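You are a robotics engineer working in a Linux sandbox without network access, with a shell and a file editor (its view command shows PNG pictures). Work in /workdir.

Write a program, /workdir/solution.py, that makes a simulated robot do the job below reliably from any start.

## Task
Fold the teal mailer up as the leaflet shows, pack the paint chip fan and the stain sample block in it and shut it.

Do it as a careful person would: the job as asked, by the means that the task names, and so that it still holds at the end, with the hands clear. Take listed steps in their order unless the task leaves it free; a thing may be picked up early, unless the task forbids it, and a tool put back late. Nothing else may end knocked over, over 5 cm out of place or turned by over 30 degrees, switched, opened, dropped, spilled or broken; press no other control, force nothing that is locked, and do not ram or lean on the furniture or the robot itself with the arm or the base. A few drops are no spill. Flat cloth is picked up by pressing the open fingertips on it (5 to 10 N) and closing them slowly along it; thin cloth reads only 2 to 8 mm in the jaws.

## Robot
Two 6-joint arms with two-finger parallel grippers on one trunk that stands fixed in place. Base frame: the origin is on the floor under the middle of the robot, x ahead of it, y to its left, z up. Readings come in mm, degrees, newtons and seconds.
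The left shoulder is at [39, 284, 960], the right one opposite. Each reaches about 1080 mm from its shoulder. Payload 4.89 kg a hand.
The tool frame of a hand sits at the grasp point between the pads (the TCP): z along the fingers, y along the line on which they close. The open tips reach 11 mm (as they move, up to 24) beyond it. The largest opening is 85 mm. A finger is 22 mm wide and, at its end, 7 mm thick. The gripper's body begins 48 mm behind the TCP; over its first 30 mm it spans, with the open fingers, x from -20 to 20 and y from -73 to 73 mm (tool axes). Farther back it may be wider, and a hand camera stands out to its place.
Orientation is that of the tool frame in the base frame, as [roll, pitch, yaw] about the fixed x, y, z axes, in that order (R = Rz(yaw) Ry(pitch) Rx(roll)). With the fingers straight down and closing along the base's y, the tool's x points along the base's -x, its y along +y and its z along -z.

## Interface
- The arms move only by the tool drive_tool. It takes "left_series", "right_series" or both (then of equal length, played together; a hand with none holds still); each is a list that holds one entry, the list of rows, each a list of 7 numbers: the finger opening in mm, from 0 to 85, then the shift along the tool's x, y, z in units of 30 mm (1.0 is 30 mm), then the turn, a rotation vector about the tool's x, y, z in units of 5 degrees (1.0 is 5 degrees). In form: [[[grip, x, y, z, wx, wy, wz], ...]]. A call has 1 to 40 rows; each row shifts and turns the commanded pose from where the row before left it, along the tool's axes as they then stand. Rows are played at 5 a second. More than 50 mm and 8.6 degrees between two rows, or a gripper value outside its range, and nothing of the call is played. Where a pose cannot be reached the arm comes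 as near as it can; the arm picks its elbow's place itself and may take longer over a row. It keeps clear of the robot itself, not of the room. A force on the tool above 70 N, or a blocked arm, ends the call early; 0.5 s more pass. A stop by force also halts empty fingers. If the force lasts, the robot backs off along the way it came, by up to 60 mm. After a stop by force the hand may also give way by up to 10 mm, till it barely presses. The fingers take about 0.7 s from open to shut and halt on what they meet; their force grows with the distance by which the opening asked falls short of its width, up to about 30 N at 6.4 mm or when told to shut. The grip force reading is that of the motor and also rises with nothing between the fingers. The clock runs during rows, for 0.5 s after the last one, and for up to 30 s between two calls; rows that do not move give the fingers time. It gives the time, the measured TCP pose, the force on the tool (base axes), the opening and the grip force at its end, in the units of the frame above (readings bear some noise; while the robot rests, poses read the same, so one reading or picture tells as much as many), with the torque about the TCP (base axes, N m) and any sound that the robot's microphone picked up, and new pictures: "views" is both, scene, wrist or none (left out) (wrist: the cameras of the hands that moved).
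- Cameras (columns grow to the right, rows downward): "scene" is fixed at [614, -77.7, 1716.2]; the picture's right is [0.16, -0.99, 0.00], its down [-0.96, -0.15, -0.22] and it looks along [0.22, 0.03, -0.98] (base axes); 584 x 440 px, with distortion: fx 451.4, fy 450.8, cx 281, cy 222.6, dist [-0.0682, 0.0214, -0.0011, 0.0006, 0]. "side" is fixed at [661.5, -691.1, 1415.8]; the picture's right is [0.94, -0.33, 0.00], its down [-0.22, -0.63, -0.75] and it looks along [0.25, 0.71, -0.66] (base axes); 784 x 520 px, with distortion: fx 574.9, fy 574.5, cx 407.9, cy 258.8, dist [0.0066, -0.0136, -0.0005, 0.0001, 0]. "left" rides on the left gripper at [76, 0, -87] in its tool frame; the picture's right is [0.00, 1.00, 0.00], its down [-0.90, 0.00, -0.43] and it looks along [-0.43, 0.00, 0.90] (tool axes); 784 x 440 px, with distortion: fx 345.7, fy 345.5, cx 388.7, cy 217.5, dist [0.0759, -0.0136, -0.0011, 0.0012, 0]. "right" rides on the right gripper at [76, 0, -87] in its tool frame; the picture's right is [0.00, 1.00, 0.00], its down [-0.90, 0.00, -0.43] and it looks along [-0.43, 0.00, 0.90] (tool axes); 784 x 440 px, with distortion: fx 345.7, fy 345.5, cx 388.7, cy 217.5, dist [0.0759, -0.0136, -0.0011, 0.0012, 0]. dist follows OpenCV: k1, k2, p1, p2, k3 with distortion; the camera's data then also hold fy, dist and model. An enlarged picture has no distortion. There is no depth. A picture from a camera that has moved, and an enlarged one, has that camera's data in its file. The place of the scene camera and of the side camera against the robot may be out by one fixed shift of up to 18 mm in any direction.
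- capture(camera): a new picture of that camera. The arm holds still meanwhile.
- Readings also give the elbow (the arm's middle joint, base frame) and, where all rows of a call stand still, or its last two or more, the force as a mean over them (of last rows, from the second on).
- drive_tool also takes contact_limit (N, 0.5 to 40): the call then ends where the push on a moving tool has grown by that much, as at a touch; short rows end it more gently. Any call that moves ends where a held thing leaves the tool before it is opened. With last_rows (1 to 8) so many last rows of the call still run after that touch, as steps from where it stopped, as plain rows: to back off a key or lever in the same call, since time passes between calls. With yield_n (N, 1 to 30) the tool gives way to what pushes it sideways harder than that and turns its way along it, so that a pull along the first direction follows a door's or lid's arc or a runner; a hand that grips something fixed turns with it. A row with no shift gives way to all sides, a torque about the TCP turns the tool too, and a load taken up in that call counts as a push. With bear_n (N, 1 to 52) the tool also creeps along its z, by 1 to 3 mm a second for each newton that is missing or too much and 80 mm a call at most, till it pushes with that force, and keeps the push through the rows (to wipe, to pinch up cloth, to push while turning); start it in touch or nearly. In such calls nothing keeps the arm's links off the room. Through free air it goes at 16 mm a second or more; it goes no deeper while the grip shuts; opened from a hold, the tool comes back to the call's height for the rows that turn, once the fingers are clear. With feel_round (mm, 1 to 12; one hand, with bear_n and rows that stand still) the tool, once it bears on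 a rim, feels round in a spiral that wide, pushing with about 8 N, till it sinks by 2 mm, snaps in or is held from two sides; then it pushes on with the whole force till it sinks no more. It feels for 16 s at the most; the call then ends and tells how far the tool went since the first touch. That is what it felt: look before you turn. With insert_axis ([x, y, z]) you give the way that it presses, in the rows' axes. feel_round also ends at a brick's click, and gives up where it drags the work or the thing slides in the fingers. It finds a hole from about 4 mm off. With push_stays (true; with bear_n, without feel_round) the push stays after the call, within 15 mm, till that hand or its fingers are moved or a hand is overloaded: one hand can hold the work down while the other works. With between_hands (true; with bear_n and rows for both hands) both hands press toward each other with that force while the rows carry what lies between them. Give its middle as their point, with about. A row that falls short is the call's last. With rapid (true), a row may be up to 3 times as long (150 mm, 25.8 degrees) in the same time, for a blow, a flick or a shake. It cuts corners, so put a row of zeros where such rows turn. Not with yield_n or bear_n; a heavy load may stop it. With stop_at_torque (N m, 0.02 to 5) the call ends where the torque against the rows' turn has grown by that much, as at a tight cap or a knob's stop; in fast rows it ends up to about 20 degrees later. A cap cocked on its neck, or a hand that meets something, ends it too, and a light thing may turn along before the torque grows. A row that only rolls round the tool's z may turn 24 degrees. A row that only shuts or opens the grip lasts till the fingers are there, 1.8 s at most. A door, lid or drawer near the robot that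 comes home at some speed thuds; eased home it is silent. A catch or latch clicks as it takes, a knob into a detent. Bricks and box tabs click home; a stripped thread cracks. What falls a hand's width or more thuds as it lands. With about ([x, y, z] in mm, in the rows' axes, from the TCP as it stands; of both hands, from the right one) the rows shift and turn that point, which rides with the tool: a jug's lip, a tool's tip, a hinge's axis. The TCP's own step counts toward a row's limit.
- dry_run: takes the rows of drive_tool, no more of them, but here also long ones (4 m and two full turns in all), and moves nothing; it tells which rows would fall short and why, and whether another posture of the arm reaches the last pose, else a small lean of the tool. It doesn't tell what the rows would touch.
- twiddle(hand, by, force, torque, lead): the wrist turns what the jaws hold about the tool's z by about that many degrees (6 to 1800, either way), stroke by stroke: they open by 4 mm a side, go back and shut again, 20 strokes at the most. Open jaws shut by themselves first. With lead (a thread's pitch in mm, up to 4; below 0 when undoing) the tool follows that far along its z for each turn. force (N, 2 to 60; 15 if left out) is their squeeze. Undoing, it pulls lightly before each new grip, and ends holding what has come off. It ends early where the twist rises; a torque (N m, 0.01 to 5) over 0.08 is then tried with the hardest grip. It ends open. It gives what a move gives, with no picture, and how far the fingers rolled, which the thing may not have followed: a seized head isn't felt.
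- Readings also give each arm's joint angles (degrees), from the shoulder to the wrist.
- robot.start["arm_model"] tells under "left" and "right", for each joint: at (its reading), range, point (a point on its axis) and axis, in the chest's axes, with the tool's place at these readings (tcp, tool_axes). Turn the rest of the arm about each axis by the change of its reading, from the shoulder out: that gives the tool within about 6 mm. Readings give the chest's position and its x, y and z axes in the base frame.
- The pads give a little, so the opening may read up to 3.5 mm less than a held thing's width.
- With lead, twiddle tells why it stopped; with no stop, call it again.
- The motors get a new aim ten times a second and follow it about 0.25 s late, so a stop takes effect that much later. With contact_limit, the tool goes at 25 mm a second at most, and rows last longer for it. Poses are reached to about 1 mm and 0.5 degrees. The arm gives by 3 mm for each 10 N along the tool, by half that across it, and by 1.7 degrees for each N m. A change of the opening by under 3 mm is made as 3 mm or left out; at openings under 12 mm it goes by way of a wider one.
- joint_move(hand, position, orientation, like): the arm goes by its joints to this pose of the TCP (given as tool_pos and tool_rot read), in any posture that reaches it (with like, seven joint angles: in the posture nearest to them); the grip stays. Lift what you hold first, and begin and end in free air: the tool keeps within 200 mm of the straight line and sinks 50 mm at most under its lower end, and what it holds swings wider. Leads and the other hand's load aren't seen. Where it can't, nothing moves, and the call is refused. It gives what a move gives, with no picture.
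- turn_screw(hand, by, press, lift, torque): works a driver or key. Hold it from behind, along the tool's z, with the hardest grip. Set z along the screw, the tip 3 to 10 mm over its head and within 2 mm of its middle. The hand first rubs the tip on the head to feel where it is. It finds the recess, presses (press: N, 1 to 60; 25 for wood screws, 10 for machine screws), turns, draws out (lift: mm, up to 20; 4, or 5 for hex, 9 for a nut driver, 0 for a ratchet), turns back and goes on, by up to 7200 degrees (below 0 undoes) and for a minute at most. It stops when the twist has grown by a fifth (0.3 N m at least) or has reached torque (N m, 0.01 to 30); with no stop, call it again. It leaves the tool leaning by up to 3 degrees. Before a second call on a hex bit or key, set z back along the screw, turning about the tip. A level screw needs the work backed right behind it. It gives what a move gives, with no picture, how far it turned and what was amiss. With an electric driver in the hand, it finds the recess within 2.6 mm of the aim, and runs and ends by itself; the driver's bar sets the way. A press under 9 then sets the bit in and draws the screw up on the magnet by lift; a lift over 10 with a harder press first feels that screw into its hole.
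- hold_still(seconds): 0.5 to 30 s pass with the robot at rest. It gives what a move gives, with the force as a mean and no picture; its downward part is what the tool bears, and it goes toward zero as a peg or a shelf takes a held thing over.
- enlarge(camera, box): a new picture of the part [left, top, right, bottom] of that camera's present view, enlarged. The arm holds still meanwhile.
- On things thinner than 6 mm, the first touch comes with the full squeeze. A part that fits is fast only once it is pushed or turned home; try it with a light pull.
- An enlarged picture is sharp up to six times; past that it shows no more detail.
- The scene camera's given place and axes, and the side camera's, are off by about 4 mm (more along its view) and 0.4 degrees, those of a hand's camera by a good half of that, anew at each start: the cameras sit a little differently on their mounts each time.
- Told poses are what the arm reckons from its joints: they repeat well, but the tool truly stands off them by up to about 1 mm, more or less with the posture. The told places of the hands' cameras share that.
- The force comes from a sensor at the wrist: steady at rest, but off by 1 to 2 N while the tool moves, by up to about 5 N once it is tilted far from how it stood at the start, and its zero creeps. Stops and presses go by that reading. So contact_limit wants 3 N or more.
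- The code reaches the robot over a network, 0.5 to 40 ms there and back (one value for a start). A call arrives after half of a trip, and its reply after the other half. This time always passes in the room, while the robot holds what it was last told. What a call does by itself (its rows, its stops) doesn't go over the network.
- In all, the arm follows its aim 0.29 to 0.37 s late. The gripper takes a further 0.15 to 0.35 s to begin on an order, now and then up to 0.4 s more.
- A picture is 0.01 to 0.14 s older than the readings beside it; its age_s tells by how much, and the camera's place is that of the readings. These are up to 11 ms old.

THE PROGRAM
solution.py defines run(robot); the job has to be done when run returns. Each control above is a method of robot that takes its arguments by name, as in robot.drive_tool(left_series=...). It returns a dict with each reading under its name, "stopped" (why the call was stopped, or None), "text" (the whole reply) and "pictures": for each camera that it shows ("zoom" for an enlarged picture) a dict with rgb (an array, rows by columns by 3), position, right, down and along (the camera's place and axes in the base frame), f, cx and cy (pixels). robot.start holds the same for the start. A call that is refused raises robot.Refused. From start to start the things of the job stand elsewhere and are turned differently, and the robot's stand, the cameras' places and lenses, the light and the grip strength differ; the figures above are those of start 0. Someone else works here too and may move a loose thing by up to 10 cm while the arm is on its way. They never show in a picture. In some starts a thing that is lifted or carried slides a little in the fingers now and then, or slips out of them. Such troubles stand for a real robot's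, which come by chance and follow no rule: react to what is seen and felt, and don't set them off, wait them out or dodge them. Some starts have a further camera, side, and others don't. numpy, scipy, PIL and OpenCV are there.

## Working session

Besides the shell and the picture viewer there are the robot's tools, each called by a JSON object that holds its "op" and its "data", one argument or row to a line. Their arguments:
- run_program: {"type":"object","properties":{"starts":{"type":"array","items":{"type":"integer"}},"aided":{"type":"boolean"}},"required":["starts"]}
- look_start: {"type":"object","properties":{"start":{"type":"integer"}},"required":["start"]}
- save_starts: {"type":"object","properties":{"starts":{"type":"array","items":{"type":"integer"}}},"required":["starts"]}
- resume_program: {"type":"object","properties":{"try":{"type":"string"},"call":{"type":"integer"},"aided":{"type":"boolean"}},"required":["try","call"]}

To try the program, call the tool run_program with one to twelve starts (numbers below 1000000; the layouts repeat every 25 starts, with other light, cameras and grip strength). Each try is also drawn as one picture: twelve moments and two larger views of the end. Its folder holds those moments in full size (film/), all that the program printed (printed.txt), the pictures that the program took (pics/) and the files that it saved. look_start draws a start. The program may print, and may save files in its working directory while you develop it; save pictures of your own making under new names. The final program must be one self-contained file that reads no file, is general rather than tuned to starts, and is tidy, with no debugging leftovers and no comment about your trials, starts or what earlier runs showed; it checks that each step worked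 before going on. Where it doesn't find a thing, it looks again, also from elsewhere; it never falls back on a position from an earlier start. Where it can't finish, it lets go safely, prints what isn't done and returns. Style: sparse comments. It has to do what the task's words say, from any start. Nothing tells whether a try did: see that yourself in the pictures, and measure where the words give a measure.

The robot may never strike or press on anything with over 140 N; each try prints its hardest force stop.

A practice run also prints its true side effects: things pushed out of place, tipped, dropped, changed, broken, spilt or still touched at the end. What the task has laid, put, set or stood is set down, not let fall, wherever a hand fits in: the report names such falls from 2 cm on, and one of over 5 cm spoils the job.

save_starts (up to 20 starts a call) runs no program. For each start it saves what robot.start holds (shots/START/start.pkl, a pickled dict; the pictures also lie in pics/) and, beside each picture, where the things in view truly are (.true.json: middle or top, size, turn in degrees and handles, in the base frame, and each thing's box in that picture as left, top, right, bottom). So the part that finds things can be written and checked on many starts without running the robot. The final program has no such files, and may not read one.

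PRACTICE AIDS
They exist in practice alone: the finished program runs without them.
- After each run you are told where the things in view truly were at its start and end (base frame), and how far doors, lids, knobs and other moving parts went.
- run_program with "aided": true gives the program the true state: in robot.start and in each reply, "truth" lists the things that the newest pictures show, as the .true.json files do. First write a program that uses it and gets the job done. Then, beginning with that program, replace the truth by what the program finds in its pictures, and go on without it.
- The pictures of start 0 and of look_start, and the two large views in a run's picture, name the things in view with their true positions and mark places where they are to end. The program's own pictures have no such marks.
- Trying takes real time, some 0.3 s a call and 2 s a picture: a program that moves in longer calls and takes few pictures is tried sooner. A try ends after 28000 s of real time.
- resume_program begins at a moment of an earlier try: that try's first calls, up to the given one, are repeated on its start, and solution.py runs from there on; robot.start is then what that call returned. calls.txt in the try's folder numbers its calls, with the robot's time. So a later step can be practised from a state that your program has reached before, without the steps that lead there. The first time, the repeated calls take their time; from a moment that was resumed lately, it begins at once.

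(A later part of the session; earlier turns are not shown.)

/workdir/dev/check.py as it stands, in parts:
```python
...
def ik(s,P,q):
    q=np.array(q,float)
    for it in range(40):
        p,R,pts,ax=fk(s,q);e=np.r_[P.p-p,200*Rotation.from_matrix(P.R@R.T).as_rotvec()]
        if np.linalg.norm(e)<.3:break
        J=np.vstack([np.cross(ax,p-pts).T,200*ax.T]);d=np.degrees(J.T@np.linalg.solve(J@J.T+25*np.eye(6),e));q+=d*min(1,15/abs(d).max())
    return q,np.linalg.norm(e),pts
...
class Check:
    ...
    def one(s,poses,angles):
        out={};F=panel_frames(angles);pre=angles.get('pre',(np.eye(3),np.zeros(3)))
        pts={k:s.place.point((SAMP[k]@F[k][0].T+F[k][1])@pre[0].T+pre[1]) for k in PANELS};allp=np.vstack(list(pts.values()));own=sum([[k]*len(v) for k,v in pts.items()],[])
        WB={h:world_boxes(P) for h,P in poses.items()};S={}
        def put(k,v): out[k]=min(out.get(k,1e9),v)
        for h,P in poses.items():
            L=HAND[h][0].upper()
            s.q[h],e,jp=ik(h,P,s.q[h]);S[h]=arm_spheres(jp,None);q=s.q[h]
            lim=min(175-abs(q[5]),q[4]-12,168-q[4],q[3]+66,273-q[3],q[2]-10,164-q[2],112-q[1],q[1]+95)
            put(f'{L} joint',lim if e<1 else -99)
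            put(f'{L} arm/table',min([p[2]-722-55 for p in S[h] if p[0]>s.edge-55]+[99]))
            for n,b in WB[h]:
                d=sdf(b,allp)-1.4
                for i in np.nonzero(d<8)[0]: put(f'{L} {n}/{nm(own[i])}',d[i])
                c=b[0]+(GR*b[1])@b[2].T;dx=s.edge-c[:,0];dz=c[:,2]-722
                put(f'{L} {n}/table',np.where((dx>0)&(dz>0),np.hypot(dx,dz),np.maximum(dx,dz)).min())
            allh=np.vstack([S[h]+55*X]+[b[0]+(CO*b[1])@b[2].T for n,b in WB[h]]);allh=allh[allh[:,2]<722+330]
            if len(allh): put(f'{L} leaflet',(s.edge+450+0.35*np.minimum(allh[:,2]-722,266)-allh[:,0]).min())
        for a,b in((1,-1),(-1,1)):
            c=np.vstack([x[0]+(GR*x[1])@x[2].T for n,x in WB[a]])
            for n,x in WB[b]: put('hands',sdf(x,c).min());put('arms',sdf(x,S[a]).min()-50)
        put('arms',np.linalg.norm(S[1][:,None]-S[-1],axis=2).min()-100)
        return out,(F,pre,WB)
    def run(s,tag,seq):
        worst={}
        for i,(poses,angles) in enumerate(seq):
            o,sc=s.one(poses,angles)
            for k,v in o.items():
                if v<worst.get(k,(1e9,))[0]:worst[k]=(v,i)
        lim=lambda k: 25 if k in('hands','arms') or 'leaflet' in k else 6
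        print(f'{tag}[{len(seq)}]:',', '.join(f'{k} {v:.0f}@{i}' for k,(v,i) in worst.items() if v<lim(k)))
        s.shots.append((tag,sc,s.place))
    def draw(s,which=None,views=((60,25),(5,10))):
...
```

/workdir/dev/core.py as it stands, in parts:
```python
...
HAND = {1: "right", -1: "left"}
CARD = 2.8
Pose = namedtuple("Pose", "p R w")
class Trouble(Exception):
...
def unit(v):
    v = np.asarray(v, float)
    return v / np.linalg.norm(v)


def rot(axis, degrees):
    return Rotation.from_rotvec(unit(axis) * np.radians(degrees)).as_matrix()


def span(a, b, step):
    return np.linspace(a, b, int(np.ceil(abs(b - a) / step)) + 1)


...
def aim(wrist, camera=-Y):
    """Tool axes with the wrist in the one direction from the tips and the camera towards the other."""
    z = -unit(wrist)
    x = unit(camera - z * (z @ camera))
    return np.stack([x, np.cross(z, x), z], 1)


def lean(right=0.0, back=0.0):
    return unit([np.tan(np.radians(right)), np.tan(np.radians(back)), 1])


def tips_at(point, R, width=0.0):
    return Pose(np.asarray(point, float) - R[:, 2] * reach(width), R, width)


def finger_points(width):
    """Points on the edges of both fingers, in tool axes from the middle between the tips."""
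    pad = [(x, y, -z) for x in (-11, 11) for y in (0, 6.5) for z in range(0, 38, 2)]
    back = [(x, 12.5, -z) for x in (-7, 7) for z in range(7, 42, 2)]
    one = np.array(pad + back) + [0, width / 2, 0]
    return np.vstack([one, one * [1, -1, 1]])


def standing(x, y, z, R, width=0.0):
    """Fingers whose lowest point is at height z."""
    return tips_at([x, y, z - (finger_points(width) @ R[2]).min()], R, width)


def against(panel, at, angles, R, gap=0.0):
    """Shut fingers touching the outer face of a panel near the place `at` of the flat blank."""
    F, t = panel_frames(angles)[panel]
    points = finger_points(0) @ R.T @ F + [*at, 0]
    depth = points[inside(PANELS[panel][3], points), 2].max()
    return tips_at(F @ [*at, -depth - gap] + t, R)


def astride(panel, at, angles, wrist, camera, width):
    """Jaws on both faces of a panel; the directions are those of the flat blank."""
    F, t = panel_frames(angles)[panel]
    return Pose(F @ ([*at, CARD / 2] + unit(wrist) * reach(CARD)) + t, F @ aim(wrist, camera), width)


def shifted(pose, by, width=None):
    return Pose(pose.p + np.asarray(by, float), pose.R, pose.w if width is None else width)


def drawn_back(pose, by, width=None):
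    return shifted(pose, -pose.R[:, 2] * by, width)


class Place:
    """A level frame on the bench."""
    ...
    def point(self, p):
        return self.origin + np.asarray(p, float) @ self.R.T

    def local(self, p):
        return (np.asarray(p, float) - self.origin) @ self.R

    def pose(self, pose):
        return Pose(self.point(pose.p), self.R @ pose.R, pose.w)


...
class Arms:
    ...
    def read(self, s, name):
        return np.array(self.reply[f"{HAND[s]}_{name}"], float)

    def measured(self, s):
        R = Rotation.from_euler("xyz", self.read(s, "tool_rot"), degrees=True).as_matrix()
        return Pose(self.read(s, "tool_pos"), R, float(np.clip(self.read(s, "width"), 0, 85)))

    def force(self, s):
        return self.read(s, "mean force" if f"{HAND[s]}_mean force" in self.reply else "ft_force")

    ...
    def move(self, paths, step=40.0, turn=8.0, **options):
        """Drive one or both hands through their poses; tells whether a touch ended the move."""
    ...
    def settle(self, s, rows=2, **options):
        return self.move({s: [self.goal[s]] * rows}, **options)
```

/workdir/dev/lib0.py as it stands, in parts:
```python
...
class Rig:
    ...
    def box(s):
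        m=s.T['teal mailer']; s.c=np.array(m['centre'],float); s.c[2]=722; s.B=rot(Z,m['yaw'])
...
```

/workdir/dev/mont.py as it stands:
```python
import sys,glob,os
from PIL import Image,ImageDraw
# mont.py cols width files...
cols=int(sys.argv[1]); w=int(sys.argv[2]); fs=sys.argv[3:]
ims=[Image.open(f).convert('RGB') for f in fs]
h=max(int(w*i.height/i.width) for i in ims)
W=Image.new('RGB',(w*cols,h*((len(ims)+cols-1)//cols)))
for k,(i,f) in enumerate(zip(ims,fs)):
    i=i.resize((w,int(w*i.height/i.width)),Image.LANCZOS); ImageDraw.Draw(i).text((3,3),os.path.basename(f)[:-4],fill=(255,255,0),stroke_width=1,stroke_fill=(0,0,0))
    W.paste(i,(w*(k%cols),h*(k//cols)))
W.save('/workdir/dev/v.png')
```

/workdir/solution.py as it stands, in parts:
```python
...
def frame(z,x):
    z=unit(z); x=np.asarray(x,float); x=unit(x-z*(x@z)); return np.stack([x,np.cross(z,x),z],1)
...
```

View /workdir/runs/003_start4/z0.png

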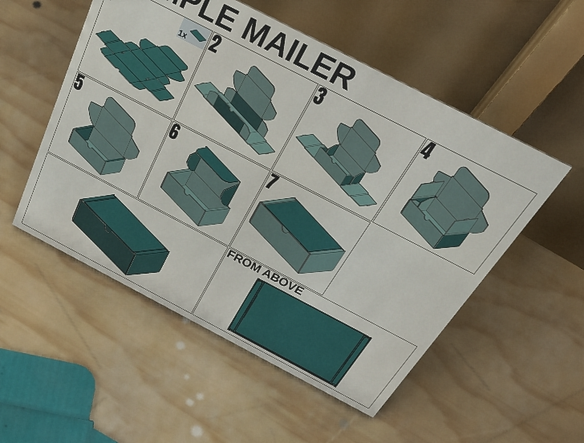

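```bash
cd /workdir; sed -i 's/s.edge+450+/s.edge+390+/' dev/check.py
cat > dev/c1.py <<'E'
exec(open('/workdir/dev/core.py').read()); exec(open('/workdir/dev/check.py').read())
edge=570; box=Place([edge+79,0,722],-90); C=Check(box,edge)
W=box.pose
parkL=W(tips_at([-280,0,200],aim(Z))); parkR=W(tips_at([280,0,200],aim(Z)))
def swung(P,a):
    H=np.array([0,51.4,1.4]);R=rot(-X,a);return Pose(H+R@(P.p-H),R@P.R,P.w)
def pre(a):
    H=np.array([0,51.4,1.4]);R=rot(-X,a);return R,H-R@H
grip=lambda f,w=0: astride("front",(28,-92),{'front':f},-Y,X,w)
hold=standing(-30,85,CARD,aim(lean(-15,45),-X))
C.run('pinch',[({1:W(drawn_back(grip(0,30),d)),-1:parkL},{}) for d in(60,30,0)]+[({1:W(grip(0,3)),-1:W(hold)},{})])
for cam in(-X,-Y):
  for ln in((-15,45),(-30,40),(-35,35)):
    hold=standing(-30,85,CARD,aim(lean(*ln),cam))
    C.run(f'swing{ln}{cam}',[({1:W(swung(grip(0,3),a)),-1:W(hold)},{'back':a,'pre':pre(a)}) for a in span(0,115,10)])
C.run('front',[({1:W(grip(a,3)),-1:parkL},{'back':55,'front':a}) for a in span(0,120,10)])
for cam in(-X,-Y):
  for rl in(-15,-30):
    def push(b,cam=cam):
        l=np.interp(b,[45,90,160],[58,30,5])
        return against("back",(-20,51.4+48),{'back':b},aim(lean(rl,l),cam))
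    C.run(f'back{cam}{rl}',[({1:W(grip(70,3)),-1:W(push(b))},{'back':b,'front':70,'lid':min(0,(122-b)*1.4)}) for b in span(45,160,5)])
C.draw([2,len(C.shots)-1])
E
python3 dev/c1.py
```

```text
pinch[4]: R joint 1@0, L joint -99@3, L tip/table 3@3, R tip/front 0@3, L tip/back 1@3
swing(-15, 45)[-1. -0. -0.][13]: R joint -99@12, R tip/front 0@1, L joint -99@0, L tip/back 1@3, L tip/table 3@0, arms 13@12, L knuckle/base 2@12, L knuckle/front -3@12
swing(-30, 40)[-1. -0. -0.][13]: R joint -128@4, R tip/front 0@1, L joint -42@0, L tip/back 1@3, L tip/table 3@0, L knuckle/base -7@12, L knuckle/front -7@12
swing(-35, 35)[-1. -0. -0.][13]: R joint -99@12, R tip/front 0@1, L joint -57@0, L tip/back 1@3, L tip/table 3@0, L knuckle/base -7@12, L knuckle/front -6@11, L knuckle/front_ear- -1@11, L knuckle/outer- 1@11, L body/base 1@12, L body/front 4@12, L body/front_ear- 5@12, L body/outer- 5@12
swing(-15, 45)[-0. -1. -0.][13]: R joint -128@4, R tip/front 0@1, L joint -99@0, L tip/back 1@3, L tip/table 3@0, arms 12@12, L cam/front -10@12, L cam/front_ear- 6@12
swing(-30, 40)[-0. -1. -0.][13]: R joint -99@12, R tip/front 0@1, L tip/back 1@10, L tip/table 3@0, L cam/front -6@11, L cam/front_ear- -13@11
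swing(-35, 35)[-0. -1. -0.][13]: R joint -128@4, R tip/front 0@1, L tip/back 1@10, L tip/table 3@0, L cam/front 1@11, L cam/front_ear- -8@11, L cam/outer- 5@10, L body/front 2@12, L body/front_ear- 4@12
front[13]: R joint 5@0, R tip/front 0@10
back[-1. -0. -0.]-15[24]: R tip/front 0@0, L joint -99@0, L tip/back 0@23, L tip/lid 1@0, L knuckle/lid -7@2, L body/lid -5@0, L body/tuck 2@0, L knuckle/tuck -4@23, R knuckle/lid 1@18, R knuckle/tuck -7@23
back[-1. -0. -0.]-30[24]: R tip/front 0@0, L joint -99@0, L tip/back 0@12, L tip/lid 2@0, L knuckle/lid -7@6, L body/lid -5@0, L body/tuck -0@0, L body/wing- 5@0, L knuckle/tuck -2@23, L knuckle/wing- -1@22, R knuckle/lid 1@18, R knuckle/tuck -7@23
back[-0. -1. -0.]-15[24]: R tip/front 0@0, L joint -99@0, L tip/back 0@9, L tip/lid 3@0, L knuckle/lid 1@0, L body/lid 6@0, L body/tuck -0@0, L cam/tuck -14@9, hands 15@23, R knuckle/lid 1@18, R knuckle/tuck -7@23
back[-0. -1. -0.]-30[24]: R tip/front 0@0, L joint -99@0, L tip/back 0@6, L tip/lid 3@0, L knuckle/lid -4@0, L knuckle/tuck 4@0, L body/lid 2@0, L body/tuck -2@0, L cam/tuck -9@20, L cam/wing- 2@5, L cam/lid -1@6, R knuckle/lid 1@18, R knuckle/tuck -7@23
```

```bash
cd /workdir; python3 - <<'E'
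import pickle,numpy as np
np.set_printoptions(suppress=True,precision=2,linewidth=200)
AM=pickle.load(open('/workdir/shots/13/start.pkl','rb'))['arm_model']
for k,v in AM['right'].items(): print(k,np.array(v).tolist())
print(AM['left']['range'])
exec(open('/workdir/dev/core.py').read()); exec(open('/workdir/dev/check.py').read())
box=Place([649,0,722],-90)
for s in(1,):
  for cam in(X,-X):
    q=[AM[HAND[s]]['at'][i] for i in(0,1,3,4,5,6)]
    for a in(0,15,30,45,60,75,90):
        P=box.pose(Pose(np.array([28,-100,0.]),rot(X,a)@aim(Z,cam),0)); q,e,_=ik(s,P,q); print(cam,a,q.round(),round(e))
  q=[AM[HAND[s]]['at'][i] for i in(0,1,3,4,5,6)]
  for a in(0,15,30,45,60):
        P=box.pose(Pose(np.array([28,85,30.]),rot(X,-a)@aim(Z,-Y),0)); q,e,_=ik(s,P,q); print('back',a,q.round(),round(e))
E
```

```text
at [-52.38, -13.46, 0.0, 127.53, 114.06, 89.95, -52.4]
range [[-170.0, 170.0], [-95.0, 112.0], [0.0, 0.0], [2.0, 164.0], [-66.0, 273.0], [-170.0, 170.0], [-175.0, 175.0]]
point [[60.0, -420.0, 0.0], [169.3, -335.8, 0.0], [169.3, -335.8, 0.0], [5.2, -337.4, 413.3], [223.7, -620.9, 253.4], [324.3, -543.3, 253.4], [385.4, -622.5, 153.4]]
axis [[0.0, 0.0, 1.0], [0.792, 0.6105, 0.0], [0.0, 0.0, 0.0], [0.792, 0.6105, 0.0], [-0.792, -0.6105, 0.0], [-0.6105, 0.792, 0.0001], [0.0006, 0.0006, -1.0]]
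slides [False, False, False, False, False, False, False]
tcp [385.5, -622.4, 11.4]
tool_axes [[-1.0, -0.0005, -0.0006], [-0.0005, 1.0, 0.0006], [0.0006, 0.0006, -1.0]]
[[-170.0, 170.0], [-95.0, 112.0], [0.0, 0.0], [2.0, 164.0], [-66.0, 273.0], [-170.0, 170.0], [-175.0, 175.0]]
[1. 0. 0.] 0 [ 26.  41. 102. 144.  90. -64.] 0
[1. 0. 0.] 15 [ 29.  41. 110. 165.  97. -62.] 0
[1. 0. 0.] 30 [ 32.  45. 116. 187. 106. -61.] 0
[1. 0. 0.] 45 [ 36.  53. 117. 209. 114. -63.] 0
[1. 0. 0.] 60 [ 38.  63. 113. 230. 123. -68.] 0
[1. 0. 0.] 75 [ 40.  73. 106. 249. 129. -78.] 0
[1. 0. 0.] 90 [ 41.  83.  94. 267. 131. -90.] 0
[-1. -0. -0.] 0 [ 26.  41. 102. 144.  90. 116.] 0
[-1. -0. -0.] 15 [ 29.  41. 110. 165.  97. 118.] 0
[-1. -0. -0.] 30 [ 32.  45. 116. 187. 106. 119.] 0
[-1. -0. -0.] 45 [ 36.  53. 117. 209. 114. 117.] 0
[-1. -0. -0.] 60 [ 38.  63. 113. 230. 123. 112.] 0
[-1. -0. -0.] 75 [ 40.  73. 106. 249. 129. 102.] 0
[-1. -0. -0.] 90 [ 41.  83.  94. 267. 131.  90.] 0
back 0 [ 20.  54.  70. 124.  90.  20.] 0
back 15 [ 19.  60.  54. 100.  85.  18.] 0
back 30 [18. 72. 30. 73. 81. 15.] 0
back 45 [16. 88. -0. 46. 78. 12.] 27
back 60 [15. 89. -0. 36. 74.  9.] 69
```

```bash
cd /workdir
cat > dev/c2.py <<'E'
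import json,pickle,numpy as np
P=pickle.load(open('/workdir/dev/poses.pkl','rb'))
E={k:620 for k in(0,1,3,6,10,16,17,23)};E[14]=670
for k in range(25):
    T={}
    for c in('scene','side','left','right'):
        for t in json.load(open(f'/workdir/shots/{k}/pics/000_{c}.true.json'))['things']: T[t['name']]=t
    m=T['teal mailer'];e=E.get(k,570);c=np.array(m['centre'][:2]);a=np.radians(m['yaw']);R=np.array([[np.cos(a),-np.sin(a)],[np.sin(a),np.cos(a)]])
    cs=[(c+R@[su*146,sv*62]-[e,0]).round().astype(int).tolist() for su,sv in((1,-1),(-1,1),(1,1),(-1,-1))]
    g=lambda n:(int(T[n]['centre'][0]-e),int(T[n]['centre'][1]),int(T[n]['yaw']))
    print(k,e,(c-[e,0]).astype(int),m['yaw'],'A',cs[:2],'B',cs[2:],'fan',g('paint chip fan'),'blk',g('stain sample block'))
E
python3 dev/c2.py; python3 dev/mont.py 5 380 $(for i in 0 5 7 14 15 18 19 21 23 24; do echo shots/$i/pics/000_scene.png; done)
```

```text
0 620 [142 -62] -126.0 A [[6, -144], [278, 20]] B [[106, -217], [178, 93]] fan (200, 295, 5) blk (268, -322, -148)
1 620 [115  26] -120.0 A [[-12, -69], [242, 121]] B [[96, -131], [134, 183]] fan (340, 214, 24) blk (82, -297, 110)
2 570 [201  37] -72.0 A [[187, -121], [215, 195]] B [[305, -83], [97, 157]] fan (104, 390, 56) blk (198, -239, -39)
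3 620 [161 -33] -147.0 A [[5, -61], [317, -5]] B [[72, -165], [250, 99]] fan (215, 505, -113) blk (83, -248, -84)
4 570 [141 -12] -68.0 A [[138, -171], [144, 147]] B [[253, -124], [29, 100]] fan (259, 332, -61) blk (112, -302, -166)
5 570 [286 154] 114.0 A [[283, 313], [289, -5]] B [[170, 262], [402, 46]] fan (264, 437, 104) blk (169, -215, 164)
6 620 [241  42] 114.0 A [[238, 201], [244, -117]] B [[125, 150], [357, -66]] fan (156, 315, 32) blk (133, -357, 164)
7 570 [202 188] 152.0 A [[102, 311], [302, 65]] B [[44, 202], [360, 174]] fan (122, 413, -173) blk (196, -373, 153)
8 570 [200  24] -60.0 A [[219, -133], [181, 181]] B [[327, -71], [73, 119]] fan (181, 344, -124) blk (88, -323, -83)
9 570 [179 -24] -73.0 A [[162, -182], [196, 134]] B [[281, -145], [77, 97]] fan (113, 342, 108) blk (370, -289, 67)
10 620 [154  62] -134.0 A [[8, 0], [300, 124]] B [[97, -86], [211, 210]] fan (199, 309, -158) blk (103, -354, -129)
11 570 [122 -45] -89.0 A [[63, -192], [181, 102]] B [[187, -190], [57, 100]] fan (147, 329, 6) blk (290, -325, 24)
12 570 [141 101] -55.0 A [[174, -54], [108, 256]] B [[276, 17], [6, 185]] fan (87, 430, 172) blk (256, -190, 38)
13 570 [190   0] -101.0 A [[101, -131], [279, 131]] B [[223, -155], [157, 155]] fan (230, 293, -37) blk (217, -381, 10)
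14 670 [109   8] -65.0 A [[115, -151], [103, 167]] B [[227, -98], [-9, 114]] fan (229, 325, 25) blk (101, -309, -180)
15 570 [228  17] 22.0 A [[387, 14], [69, 20]] B [[340, 129], [116, -95]] fan (120, 387, 155) blk (269, -242, 131)
16 620 [142  54] -121.0 A [[14, -39], [270, 147]] B [[120, -103], [164, 211]] fan (257, 365, 127) blk (139, -284, -60)
17 620 [ 149 -117] -54.0 A [[185, -272], [113, 38]] B [[285, -199], [13, -35]] fan (142, 299, -127) blk (104, -379, -77)
18 570 [180  94] -30.0 A [[275, -33], [85, 221]] B [[337, 75], [23, 113]] fan (79, 470, 128) blk (167, -178, -66)
19 570 [150 -10] -76.0 A [[125, -167], [175, 147]] B [[245, -137], [55, 117]] fan (219, 301, 160) blk (223, -321, 103)
20 570 [225 136] -53.0 A [[263, -18], [187, 290]] B [[362, 57], [88, 215]] fan (238, 362, -151) blk (207, -148, 149)
21 570 [253  82] 131.0 A [[204, 233], [302, -69]] B [[110, 152], [396, 12]] fan (243, 377, 19) blk (304, -306, 54)
22 570 [244 236] -52.0 A [[285, 83], [203, 389]] B [[383, 159], [105, 313]] fan (155, 543, 0) blk (260, -197, 59)
23 620 [171 -69] -9.0 A [[306, -153], [36, 15]] B [[325, -31], [17, -107]] fan (265, 329, -126) blk (212, -322, -10)
24 570 [154  29] -106.0 A [[54, -94], [254, 152]] B [[173, -128], [135, 186]] fan (203, 337, -8) blk (103, -391, 22)
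```

View /workdir/dev/v.png

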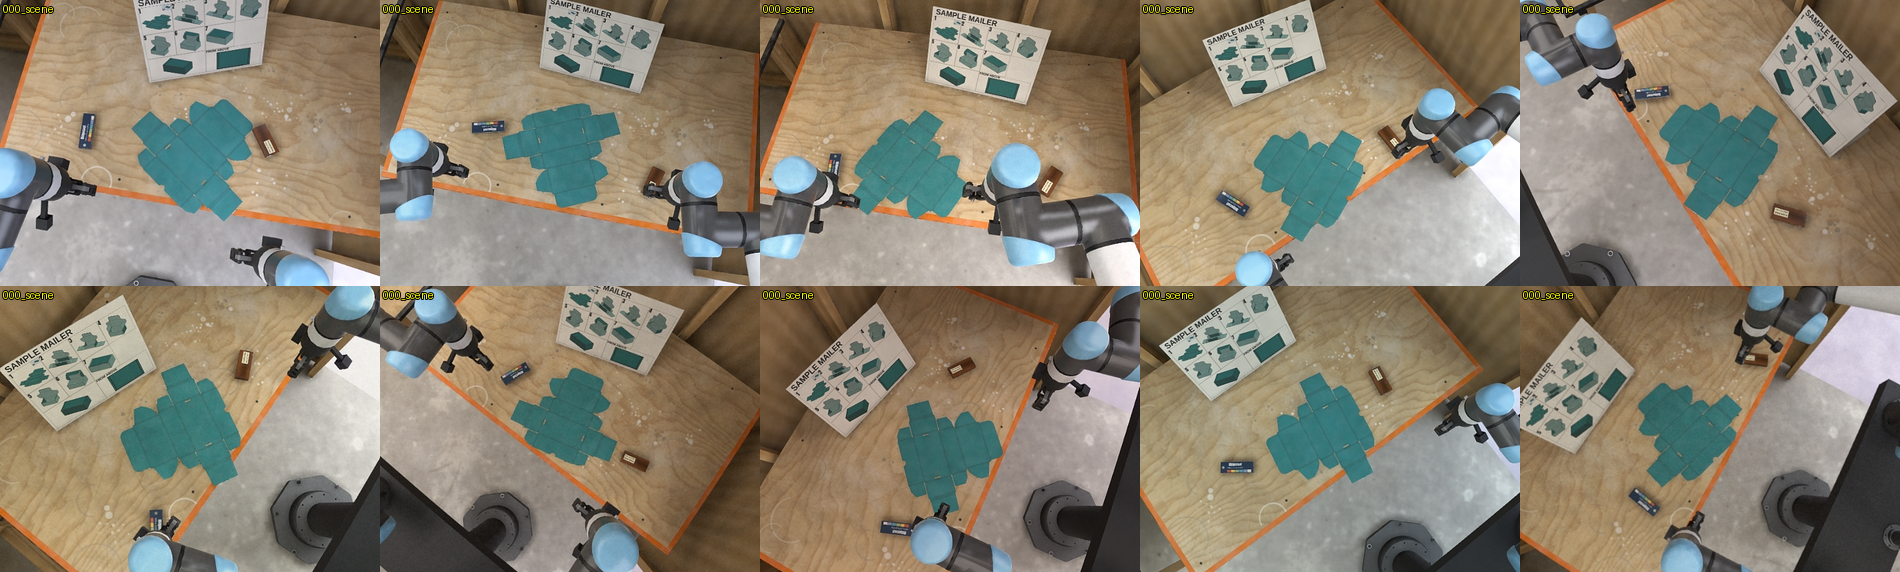

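```bash
cd /workdir; python3 - <<'E'
s=open('dev/core.py').read()
s=s.replace('''    one = np.array(pad + back) + [0, width / 2, 0]''','''    end = [(x, y, 0) for x in range(-11, 12, 2) for y in (0, 3, 6.5)]
    one = np.array(pad + back + end) + [0, width / 2, 0]''')
open('dev/core.py','w').write(s)
E
cat > dev/poses.py <<'E'


# ---------------------------------------------------------------- grips and pushes, in the mailer frame

def in_corner(corner, R, gap):
    """Shut fingers on the bench in the nook between an ear and a side wall."""
    points = finger_points(0) @ R.T
    floor = points[:, 2].min()
    low = points[points[:, 2] < floor + 2.3, :2] * corner
    x, y = (np.array([137, 52.7]) + gap - low.min(0)) * corner
    return tips_at([x, y, -floor], R)


def on_lid(m, back, lid, width):
    return astride("lid", (m * 77, 129), {"back": back, "lid": lid}, rot(Z, 20 * m) @ X * m, Y, width)


def on_front_end(m, front, width):
    return astride("front", (m * 76, -92), {"front": front}, rot(Z, -25 * m) @ X * m, -Y, width)


BACK_FOLD = [(a, np.interp(a, [60, 157], [0, -52])) for a in span(0, 157, 7)]
BACK_EASE = [(a, np.interp(a, [90, 157], [-25, -52])) for a in span(150, 90, 8)]
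E
cat > dev/c3.py <<'E'
exec(open('/workdir/dev/core.py').read());exec(open('/workdir/dev/poses.py').read()); exec(open('/workdir/dev/check.py').read())
for edge,m in((570,-1),(670,1)):
    box=Place([edge+60,40*m,722],0 if m<0 else 180); C=Check(box,edge); W=box.pose
    def pre(P,s):
        a=Pose(np.array([edge-20,-300*s,900.]),aim(Z,-X),0)
        r=Rotation.from_matrix(a.R.T@P.R).as_rotvec()
        for f in np.linspace(0,1,8): C.q[s]=ik(s,Pose(a.p+(P.p-a.p)*f,a.R@Rotation.from_rotvec(r*f).as_matrix(),0),C.q[s])[0]
    hold=W(standing(m*15,-12,CARD,aim(lean(0,-40),-Y)))
    pre(hold,-m);pre(W(drawn_back(on_lid(m,0,0,30),70)),m)
    C.run('enter',[({m:W(drawn_back(on_lid(m,0,0,30),d)),-m:hold},{}) for d in(70,35,0)]); print(C.q)
    C.run('back',[({m:W(on_lid(m,b,l,3)),-m:hold},{'back':b,'lid':l}) for b,l in BACK_FOLD]); print(C.q)
    C.run('ease',[({m:W(on_lid(m,b,l,3)),-m:hold},{'back':b,'lid':l}) for b,l in BACK_EASE]+[({m:W(drawn_back(on_lid(m,90,-25,30),d)),-m:hold},{'back':90,'lid':-25}) for d in(0,30,70)])
    park=Pose(np.array([edge-20,300*m,900.]),aim(Z,-X),0);pre(park,-m);pre(W(drawn_back(on_front_end(m,0,30),70)),m)
    A={'back':90,'lid':-25}
    C.run('enterF',[({m:W(drawn_back(on_front_end(m,0,30),d)),-m:park},A) for d in(70,35,0)]); print(C.q)
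    C.run('front',[({m:W(on_front_end(m,a,3)),-m:park},{**A,'front':a}) for a in span(0,130,10)]); print(C.q)
C.draw([1,4],views=((90,10),(20,25)))
E
python3 dev/c3.py 2>&1 | sed 's/array//g' | cut -c1-330
```

```text
enter[3]: L joint -24@0, R tip/base 0@0, R tip/table 3@0, L body/wing- 3@2
{1: ([  6.37743903,  42.76945229, 109.02951667, 157.12568834,
        50.29373281, -81.68922575]), -1: ([ 21.54947233,  84.62512965, 111.53604577, 286.16414194,
        91.5514582 , -90.00388175])}
back[24]: L joint -13@0, L tip/back 3@14, L tip/lid 0@3, L tip/wing- 0@4, L knuckle/wing- 1@2, L body/wing- 3@16, R tip/base 0@0, R tip/table 3@0, R tip/back 2@23, R tip/lid 2@23, R backbox/lid 4@23, R backbox/tuck 2@23
{1: ([  6.37743903,  42.76945229, 109.02951667, 157.12568834,
        50.29373281, -81.68922575]), -1: ([  49.72885308,   64.29044651,  101.16573076,  223.97872529,
        140.72957779, -170.55874842])}
ease[12]: L tip/back 3@5, L tip/lid 0@6, L tip/wing- 0@7, L knuckle/wing- 1@7, L body/wing- 3@2, R tip/base 0@0, R tip/table 3@0
enterF[3]: L joint -11@0
{1: ([ -1.65205157,   9.98427231, 117.12767779, 127.10832121,
        89.99826139,  -1.64333349]), -1: ([ 58.31346733,  98.05652175,  36.91924449, 224.987073  ,
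       173.31503547,  89.98758147])}
front[14]: L joint -57@13, L tip/front 0@1, L tip/front_ear- 0@1, L knuckle/front_ear- 1@3, L knuckle/back_ear- 3@13
{1: ([ -1.65205157,   9.98427231, 117.12767779, 127.10832121,
        89.99826139,  -1.64333349]), -1: ([ 42.46837691,  65.42855336, 108.24097769, 242.86505138,
       114.3028532 , 231.68107911])}
enter[3]: R joint -11@0, L tip/base 0@0, L tip/table 3@0, R body/wing+ 3@2
{1: ([ 16.30226895,  82.61244653, 101.04975611, 273.65825415,
        86.30674451, -89.99756219]), -1: ([  5.43475839,  49.96753252,  91.24414904, 145.76325601,
        50.21068954, -82.91860941])}
back[24]: R joint -1@23, R tip/back 3@14, R tip/lid 0@3, R tip/wing+ 0@4, R knuckle/wing+ 1@2, R body/wing+ 3@21, L tip/base 0@0, L tip/table 3@0, L tip/back 2@23, L tip/lid 2@23, L backbox/lid 4@23, L backbox/tuck 2@23
{1: ([  42.34953334,   67.20789876,   90.62051466,  220.30821952,
        134.30295194, -175.92137391]), -1: ([  5.43475839,  49.96753252,  91.24414904, 145.76325601,
        50.21068954, -82.91860941])}
ease[12]: R joint 2@0, R tip/back 3@5, R tip/lid 0@6, R tip/wing+ 0@7, R knuckle/wing+ 1@7, R body/wing+ 3@2, L tip/base 0@0, L tip/table 3@0
enterF[3]: R joint -4@0
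{1: ([ 51.76943608, 109.08205197,  11.18862594, 210.23185899,
       166.76943254,  90.03603112]), -1: ([ -1.36642648,  21.78144268, 101.06618183, 122.85113714,
        89.99672121,  -1.36476424])}
front[14]: R joint -54@13, R tip/front 0@1, R tip/front_ear+ 0@1, R knuckle/front_ear+ 1@3, R knuckle/back_ear+ 3@13
{1: ([ 35.20769643,  67.08764319,  97.99316162, 235.23366526,
       107.49521284, 228.98971663]), -1: ([ -1.36642648,  21.78144268, 101.06618183, 122.85113714,
        89.99672121,  -1.36476424])}
```

```bash
cd /workdir; cat > dev/c4.py <<'E'
exec(open('/workdir/dev/core.py').read());exec(open('/workdir/dev/poses.py').read()); exec(open('/workdir/dev/check.py').read())
s=1
for x in(555,655):
  print('x',x,' rows y; cols wrist azimuth from -x (+ = toward own side); entries j4/j5 at lean 90')
  print('     ',*[f'{a:8d}' for a in(-45,-30,-15,0,15,30,45,60,75,90)])
  for y in(-300,-200,-100,0,100,200):
    o=[]
    for az in(-45,-30,-15,0,15,30,45,60,75,90):
        q=[AM[HAND[s]]['at'][i] for i in(0,1,3,4,5,6)];d=rot(Z,az)@-X
        q,e,_=ik(s,tips_at([x,y,723],aim(Z,d)),q)
        for l in span(0,90,10):
            w=Z*np.cos(np.radians(l))+d*np.sin(np.radians(l)); q,e,_=ik(s,tips_at([x,y,723],aim(w,d-Z)),q)
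        o.append(f'{q[3]:4.0f}/{q[4]:3.0f}' if e<1 else '    --  ')
    print(f'{y:5d}',*o)
E
python3 dev/c4.py
```

```text
x 555  rows y; cols wrist azimuth from -x (+ = toward own side); entries j4/j5 at lean 90
           -45      -30      -15        0       15       30       45       60       75       90
 -300  271/162  282/142  293/117  301/ 86  304/ 54  300/ 27  291/  7   88/  8   78/ 20   69/ 31
 -200  260/173  270/155  281/135  290/109  297/ 79  297/ 49  292/ 25  283/  7   81/  8   71/ 21
 -100   67/179  258/165  268/146  278/125  285/ 99  289/ 71  287/ 45  281/ 23  272/  5   71/  9
    0   47/173  244/172  255/155  265/135  273/112  278/ 87  279/ 62  275/ 38  268/ 19  257/  2
  100   30/168  226/177  240/161  251/143  260/122  266/ 99  269/ 75  267/ 52  261/ 31  253/ 13
  200     --     30/179  220/165  235/148  246/129  253/107  257/ 85  256/ 63  252/ 42  244/ 23
x 655  rows y; cols wrist azimuth from -x (+ = toward own side); entries j4/j5 at lean 90
           -45      -30      -15        0       15       30       45       60       75       90
 -300  260/157  270/137  279/114  285/ 88  286/ 61  282/ 36  275/ 17  189/  0   65/ 14   56/ 26
 -200  250/167  260/149  270/128  277/104  281/ 78  281/ 52  275/ 30  267/ 12   68/  4   58/ 17
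 -100  237/174  249/158  259/139  267/117  273/ 93  275/ 68  272/ 45  266/ 24  257/  7   59/  8
    0     --    235/165  247/147  256/127  263/105  267/ 81  266/ 58  261/ 37  254/ 18  243/  2
  100   13/174  213/170  232/154  243/135  252/114  256/ 92  257/ 69  254/ 48  248/ 28  238/ 11
  200     --       --       --    227/141  238/122  245/100  247/ 79  245/ 57  239/ 37  229/ 20
```

```bash
cd /workdir; python3 - <<'E'
s=open('dev/check.py').read()
s=s.replace('''            lim=min(175-abs(q[5]),q[4]-12,168-q[4],q[3]+66,273-q[3],q[2]-10,164-q[2],112-q[1],q[1]+95)
            put(f'{L} joint',lim if e<1 else -99)''','''            for n,lim in dict(j6=175-abs(q[5]),j5=min(q[4]-12,168-q[4]),j4=min(q[3]+66,273-q[3]),j3=min(q[2]-15,164-q[2]),j2=112-q[1]).items(): put(f'{L} {n}',lim)
            if e>1: put(f'{L} reach',-e)''')
s=s.replace('''    def run(s,tag,seq):
        worst={}''','''    def goto(s,h,P):
        a=Pose(np.array([s.edge-20,-300*h,900.]),aim(Z,-X),0);s.q[h]=ik(h,a,[AM[HAND[h]]['at'][i] for i in(0,1,3,4,5,6)])[0]
        r=Rotation.from_matrix(a.R.T@P.R).as_rotvec()
        for f in np.linspace(0,1,10): s.q[h]=ik(h,Pose(a.p+(P.p-a.p)*f,a.R@Rotation.from_rotvec(r*f).as_matrix(),0),s.q[h])[0]
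    def loc(s,tag,seq,fresh=True):
        park={h:Pose(np.array([s.edge-20,-400*h,950.]),aim(Z,-X),0) for h in HAND}
        seq=[({**park,**{h:s.place.pose(P) for h,P in p.items()}},a) for p,a in seq]
        if fresh:
            for h,P in seq[0][0].items(): s.goto(h,P)
        s.run(tag,seq)
    def run(s,tag,seq):
        worst={}''')
s=s.replace("else 6\n","else 8 if ' j' in k else 4\n")
open('dev/check.py','w').write(s)
s=open('dev/poses.py').read()
s=s[:s.index('def on_lid')]+'''def on_wing(m, back, lid, wing, width):
    angles = {"back": back, "lid": lid, ("wing", m): wing}
    return astride(("wing", m), (m * 89, 131), angles, rot(Z, 30 * m) @ X * m, -Y, width)


def on_front_ear(m, front, ear, width):
    angles = {"front": front, ("front_ear", m): ear}
    return astride(("front_ear", m), (m * 97, -92), angles, rot(Z, -30 * m) @ X * m, Y, width)


BACK_FOLD = [(a, np.interp(a, [60, 157], [0, -52]), np.interp(a, [0, 40], [15, 0])) for a in span(0, 157, 7)]
BACK_EASE = [(a, np.interp(a, [90, 157], [-25, -52]), 0) for a in span(150, 90, 8)]
FRONT_FOLD = [(a, np.interp(a, [0, 60, 100, 157], [30, 5, 0, -32])) for a in span(0, 157, 7)]
FRONT_EASE = [(a, np.interp(a, [90, 110, 157], [0, 0, -32])) for a in span(150, 90, 8)]
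'''
open('dev/poses.py','w').write(s)
E
cat > dev/c3.py <<'E'
exec(open('/workdir/dev/core.py').read());exec(open('/workdir/dev/poses.py').read()); exec(open('/workdir/dev/check.py').read())
for edge,m in((570,-1),(670,1)):
    box=Place([edge+66,90*m,722],0 if m<0 else 180); C=Check(box,edge)
    hold=standing(m*15,-12,CARD,aim(lean(0,-40),-Y))
    C.loc('enter',[({m:drawn_back(on_wing(m,0,0,15,45),d),-m:hold},{}) for d in(70,35,0)])
    C.loc('back',[({m:on_wing(m,b,l,w,3),-m:hold},{'back':b,'lid':l,('wing',m):w}) for b,l,w in BACK_FOLD+BACK_EASE]+[({m:drawn_back(on_wing(m,90,-25,0,30),d),-m:hold},{'back':90,'lid':-25}) for d in(0,30,70)])
    A={'back':90,'lid':-25}
    C.loc('enterF',[({-m:shifted(on_front_ear(m,0,30,70),[m*d,-d*.5,0])},A) for d in(60,30,0)])
    C.loc('front',[({-m:on_front_ear(m,a,e,3)},{**A,'front':a,('front_ear',m):e}) for a,e in FRONT_FOLD+FRONT_EASE])
E
python3 dev/c3.py 2>&1 | cut -c1-400
```

```text
enter[3]: R tip/base 0@0, R tip/table 3@0, L j4 -10@0
back[36]: R tip/base 0@0, R tip/table 3@0, L j4 2@0, L tip/lid 1@31, L tip/wing- 0@2, L knuckle/wing- 1@3, R tip/back 2@23, R tip/lid 2@23, R backbox/lid 4@23, R backbox/tuck 2@23
enterF[3]: R j4 -8@0
front[33]: R j4 7@0, R tip/front 1@23, R tip/front_ear- 0@23
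enter[3]: R j4 4@0, L tip/base 0@0, L tip/table 3@0
back[36]: R tip/lid 1@3, R tip/wing+ 0@4, R knuckle/wing+ 1@3, L tip/base 0@0, L tip/table 3@0, L tip/back 2@23, L tip/lid 2@23, L backbox/lid 4@23, L backbox/tuck 2@23
enterF[3]: 
front[33]: L tip/front 1@23, L tip/front_ear+ 0@23
```

```bash
cd /workdir; python3 - <<'E'
s=open('dev/poses.py').read()
s=s.replace("np.interp(a, [0, 40], [15, 0])","np.interp(a, [0, 50], [25, 0])").replace("[30, 5, 0, -32]","[38, 8, 0, -32]")
open('dev/poses.py','w').write(s)
E
cat > dev/job.py <<'E'


# ---------------------------------------------------------------- the job

class Job:
    def __init__(self, robot):
        self.robot, self.arms = robot, Arms(robot)
        self.bench, self.edge, self.box = 722.0, None, None

    def go(self, paths, **options):
        """Move along poses given in the mailer's frame."""
        return self.arms.move({s: [self.box.pose(p) for p in path] for s, path in paths.items()}, **options)

    def grip(self, s, width):
        self.arms.move({s: [self.arms.goal[s]._replace(w=width)]})
        self.arms.settle(s)
        return self.arms.measured(s).w

    def rise(self, *hands, height=170):
        goals = self.arms.goal
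        self.arms.move({s: [shifted(goals[s], Z * max(self.bench + height - goals[s].p[2], 1))] for s in hands})

    def park(self, *hands):
        self.arms.move({s: [Pose(np.array([self.edge - 20, -400 * s, self.bench + 230]), aim(Z, -X), self.arms.goal[s].w)]
                        for s in hands})

    def touch_down(self, s, depth):
        """Sink until the fingers touch; gives how far they went."""
        start = self.arms.goal[s]
        self.arms.settle(s)
        if not self.arms.move({s: [shifted(start, -Z * depth)]}, step=2, contact_limit=4):
            raise Trouble("found nothing under the fingers")
        return start.p[2] - self.arms.goal[s].p[2]

    def hold_down(self, s, pose, force=28, over=110):
        self.go({s: [shifted(pose, Z * over), shifted(pose, Z * 9)]})
        self.touch_down(s, 17)
        held = self.arms.goal[s]
        towards = unit([60 - held.p[0], -420 * s - held.p[1], 0])
        self.arms.settle(s, 8, bear_n=force, push_stays=True,
                         insert_axis=[float(x) for x in held.R.T @ unit(0.15 * towards - Z)])

    def lay_sideways(self):
        """Cage the blank between two fingertips and slide it until one side overhangs the bench's edge."""
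        box = self.box
        yaw = 180 * round(box.yaw / 180)
        m = self.near = -1 if yaw % 360 == 0 else 1
        way = 1 if yaw >= box.yaw else -1
        camera = -Y * np.sign(rot(Z, (box.yaw + yaw) / 2)[0, 1] or 1)
        pulled = Place([min(box.origin[0], self.edge + 130), *box.origin[1:]], box.yaw)
        last = Place([self.edge + 66, 100 * m, self.bench], yaw)

        def finger(s, place, gap, height):
            corner = np.array([-m * way * s, m * s])
            to_arm = np.array([60, -420 * s, self.bench]) - place.point([*(corner * [146, 62]), 0])
            tilt = np.radians(np.clip((np.linalg.norm(to_arm) - 895) / 4, 0, 25))
            R = aim(Z + unit(to_arm) @ place.R * np.tan(tilt), camera)
            return shifted(place.pose(in_corner(corner, R, gap)), Z * height)

        self.arms.move({s: [finger(s, box, 10, 110), finger(s, box, 10, 8)] for s in HAND})
        floor = {s: 8 - self.touch_down(s, 16) for s in HAND if self.arms.goal[s].p[0] > self.edge + 18}
        level = {s: floor.get(s, min(floor.values())) - 0.8 for s in HAND}
        self.arms.move({s: [finger(s, box, 10, level[s]), finger(s, box, 1.2, level[s])] for s in HAND}, step=4)
        places = [pulled] + [Place(pulled.origin + f * (last.origin - pulled.origin), box.yaw + f * (yaw - box.yaw))
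                             for f in np.linspace(0, 1, 13)]
        self.arms.move({s: [finger(s, place, 1.2, level[s]) for place in places] for s in HAND}, step=14, turn=5)
        self.arms.move({s: [finger(s, last, 1.2, level[s]), finger(s, last, 8, 2), finger(s, last, 8, 120)] for s in HAND})
        self.box = last

    def pinch(self, s):
        width = self.grip(s, 0)
        self.log(f"pinch {width}")

    def fold_back(self):
        m = self.near
        self.hold_down(-m, standing(m * 15, -12, CARD, aim(lean(0, -40), -Y)), 32)
        self.log("hold")
        entry = on_wing(m, *BACK_FOLD[0], 60)
        self.go({m: [shifted(on_wing(m, 0, 0, 50, 60), [m * 80, 40, 60]), shifted(on_wing(m, 0, 0, 35, 60), [m * 55, 30, 6]), entry]}, step=20)
        self.log("entry")
        self.pinch(m)
        for part in (BACK_FOLD[:9], BACK_FOLD[9:14], BACK_FOLD[14:20], BACK_FOLD[20:], BACK_EASE):
            self.go({m: [on_wing(m, *angles, 0) for angles in part]}, step=8, turn=5)
            self.log(f"back {part[-1]}")
        self.grip(m, 30)
        self.go({m: [drawn_back(on_wing(m, *BACK_EASE[-1], 30), 75)]}, step=20)
        self.arms.move({-m: [shifted(self.arms.goal[-m], Z * 8), drawn_back(self.arms.goal[-m], 100)]}, step=20)
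        self.park(m)

    def fold_front(self):
        m = self.near
        entry = on_front_ear(m, *FRONT_FOLD[0], 75)
        self.go({-m: [shifted(on_front_ear(m, 0, 55, 75), [m * 80, -40, 70]), shifted(on_front_ear(m, 0, 45, 75), [m * 50, -25, 8]), entry]}, step=20)
        self.log("entry")
        self.pinch(-m)
        for part in (FRONT_FOLD[:7], FRONT_FOLD[7:14], FRONT_FOLD[14:20], FRONT_FOLD[20:], FRONT_EASE):
            self.go({-m: [shifted(on_front_ear(m, *angles, 0), -1.5 * Z) for angles in part]}, step=8, turn=5)
            self.log(f"front {part[-1]}")
        self.grip(-m, 30)
        self.go({-m: [drawn_back(on_front_ear(m, *FRONT_EASE[-1], 30), 75)]}, step=20)
        self.park(-m)
E
cat > dev/aided.py <<'E'


from PIL import Image
np.set_printoptions(suppress=True,precision=1,linewidth=200)
SH={'front wall':'F','back wall':'B','lid':'L','tuck flap':'T','left lid wing':'lW','right lid wing':'rW','left front ear':'lFE','right front ear':'rFE','left back ear':'lBE','right back ear':'rBE','left outer wall':'lO','right outer wall':'rO','left wall top':'lT','right wall top':'rT','left inner wall':'lI','right inner wall':'rI'}
class Spy:
    def __init__(s,robot): s.r=robot; s.start=robot.start; s.Refused=robot.Refused; s.n=0; s.T={}; s.take(robot.start); s.cams=dict(robot.start.get('pictures') or {}); s.clock=0
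    def take(s,r):
        if r.get('truth'): s.T={t['name']:t for t in r['truth']}
        s.clock=r.get('clock',getattr(s,'clock',0))
    def __getattr__(s,k):
        f=getattr(s.r,k)
        def g(**kw):
            r=f(**kw); s.n+=1; s.take(r); s.cams.update(r.get('pictures') or {})
            if 'heard' in r['text'] or 'sound' in r['text'].lower(): print('  SOUND',[l for l in r['text'].split('\n') if 'heard' in l or 'sound' in l.lower()])
            return r
        return g
class Dev(Job):
    def __init__(s,robot,edge):
        super().__init__(Spy(robot)); s.edge=edge; s.bench=721.8; s.seen={}
        for h in HAND:
            if s.arms.goal[h].w<5: s.arms.goal[h]=s.arms.goal[h]._replace(w=0.0)
        if 'teal mailer' not in s.robot.T: s.robot.capture(camera='scene')
        s.look()
    def look(s):
        T=s.robot.T; m=T['teal mailer']; yaw=m['yaw']; est=[]
        for n,d in(('left outer wall',90),('right outer wall',-90),('front wall',0),('back wall',180)):
            t=T.get('teal mailer '+n)
            if t: est.append((np.degrees(np.arctan2(t['axis'][1],t['axis'][0]))-yaw+45)%90-45)
        s.box=Place([*m['centre'][:2],s.bench],yaw+(np.mean(est) if est else 0))
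    def log(s,tag=''):
        o=f'[{s.robot.n} t{s.robot.clock:.0f}] {tag}'
        for h in HAND:
            P=s.arms.measured(h)
            if P.p[2]<s.bench+220 or abs(P.p[1])<390: o+=f'|{HAND[h][0]} e{(P.p-s.arms.goal[h].p)@s.box.R} F{s.arms.force(h)@s.box.R}'
        m=s.robot.T.get('teal mailer')
        if m: o+=f'|box {s.box.local(m["centre"]).round().astype(int)} {(m["yaw"]-s.box.yaw+180)%360-180:.0f} t{m["tilt"]} '+' '.join(f'{SH[n[12:]]}={t["now"]:.0f}' for n,t in sorted(s.robot.T.items()) if 'now' in t and abs(t['now'])>1.5)
        print(o)
    def snap(s,name,cam='side',P=(0,0,50),rad=170):
        c=s.robot.capture(camera=cam)['pictures'][cam]; d=s.box.point(P)-c['position']; z=d@c['along']; x=d@c['right']/z*c['f']+c['cx']; y=d@c['down']/z*c['f']+c['cy']; r=rad/z*c['f']
        H,W=c['rgb'].shape[:2]
        q=s.robot.enlarge(camera=cam,box=[int(max(0,x-r*W/H)),int(max(0,y-r)),int(min(W,x+r*W/H)),int(min(H,y+r))])
        Image.fromarray(q['pictures']['zoom']['rgb']).save(name+'.png')
def run(robot):
    j=Dev(robot,EDGE)
    try: script(j)
    except Trouble as e: print('TROUBLE',str(e)[:300]); j.log()
E
cat > dev/mk.sh <<'E'
#!/bin/bash
# usage: mk.sh EDGE 'script body'
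cd /workdir; cat dev/core.py dev/poses.py dev/job.py dev/aided.py > solution.py
printf 'EDGE=%s\ndef script(j):\n' "$1" >> solution.py; echo "$2" | sed 's/^/    /' >> solution.py; python3 -m py_compile solution.py
E
chmod +x dev/mk.sh; dev/mk.sh 620 'j.rise(1,-1); j.lay_sideways(); j.log("caged"); j.look(); j.fold_back(); j.log("rest"); j.snap("a"); j.look(); j.fold_front(); j.log("rest"); j.snap("b")'
```

```text
(no output)
```

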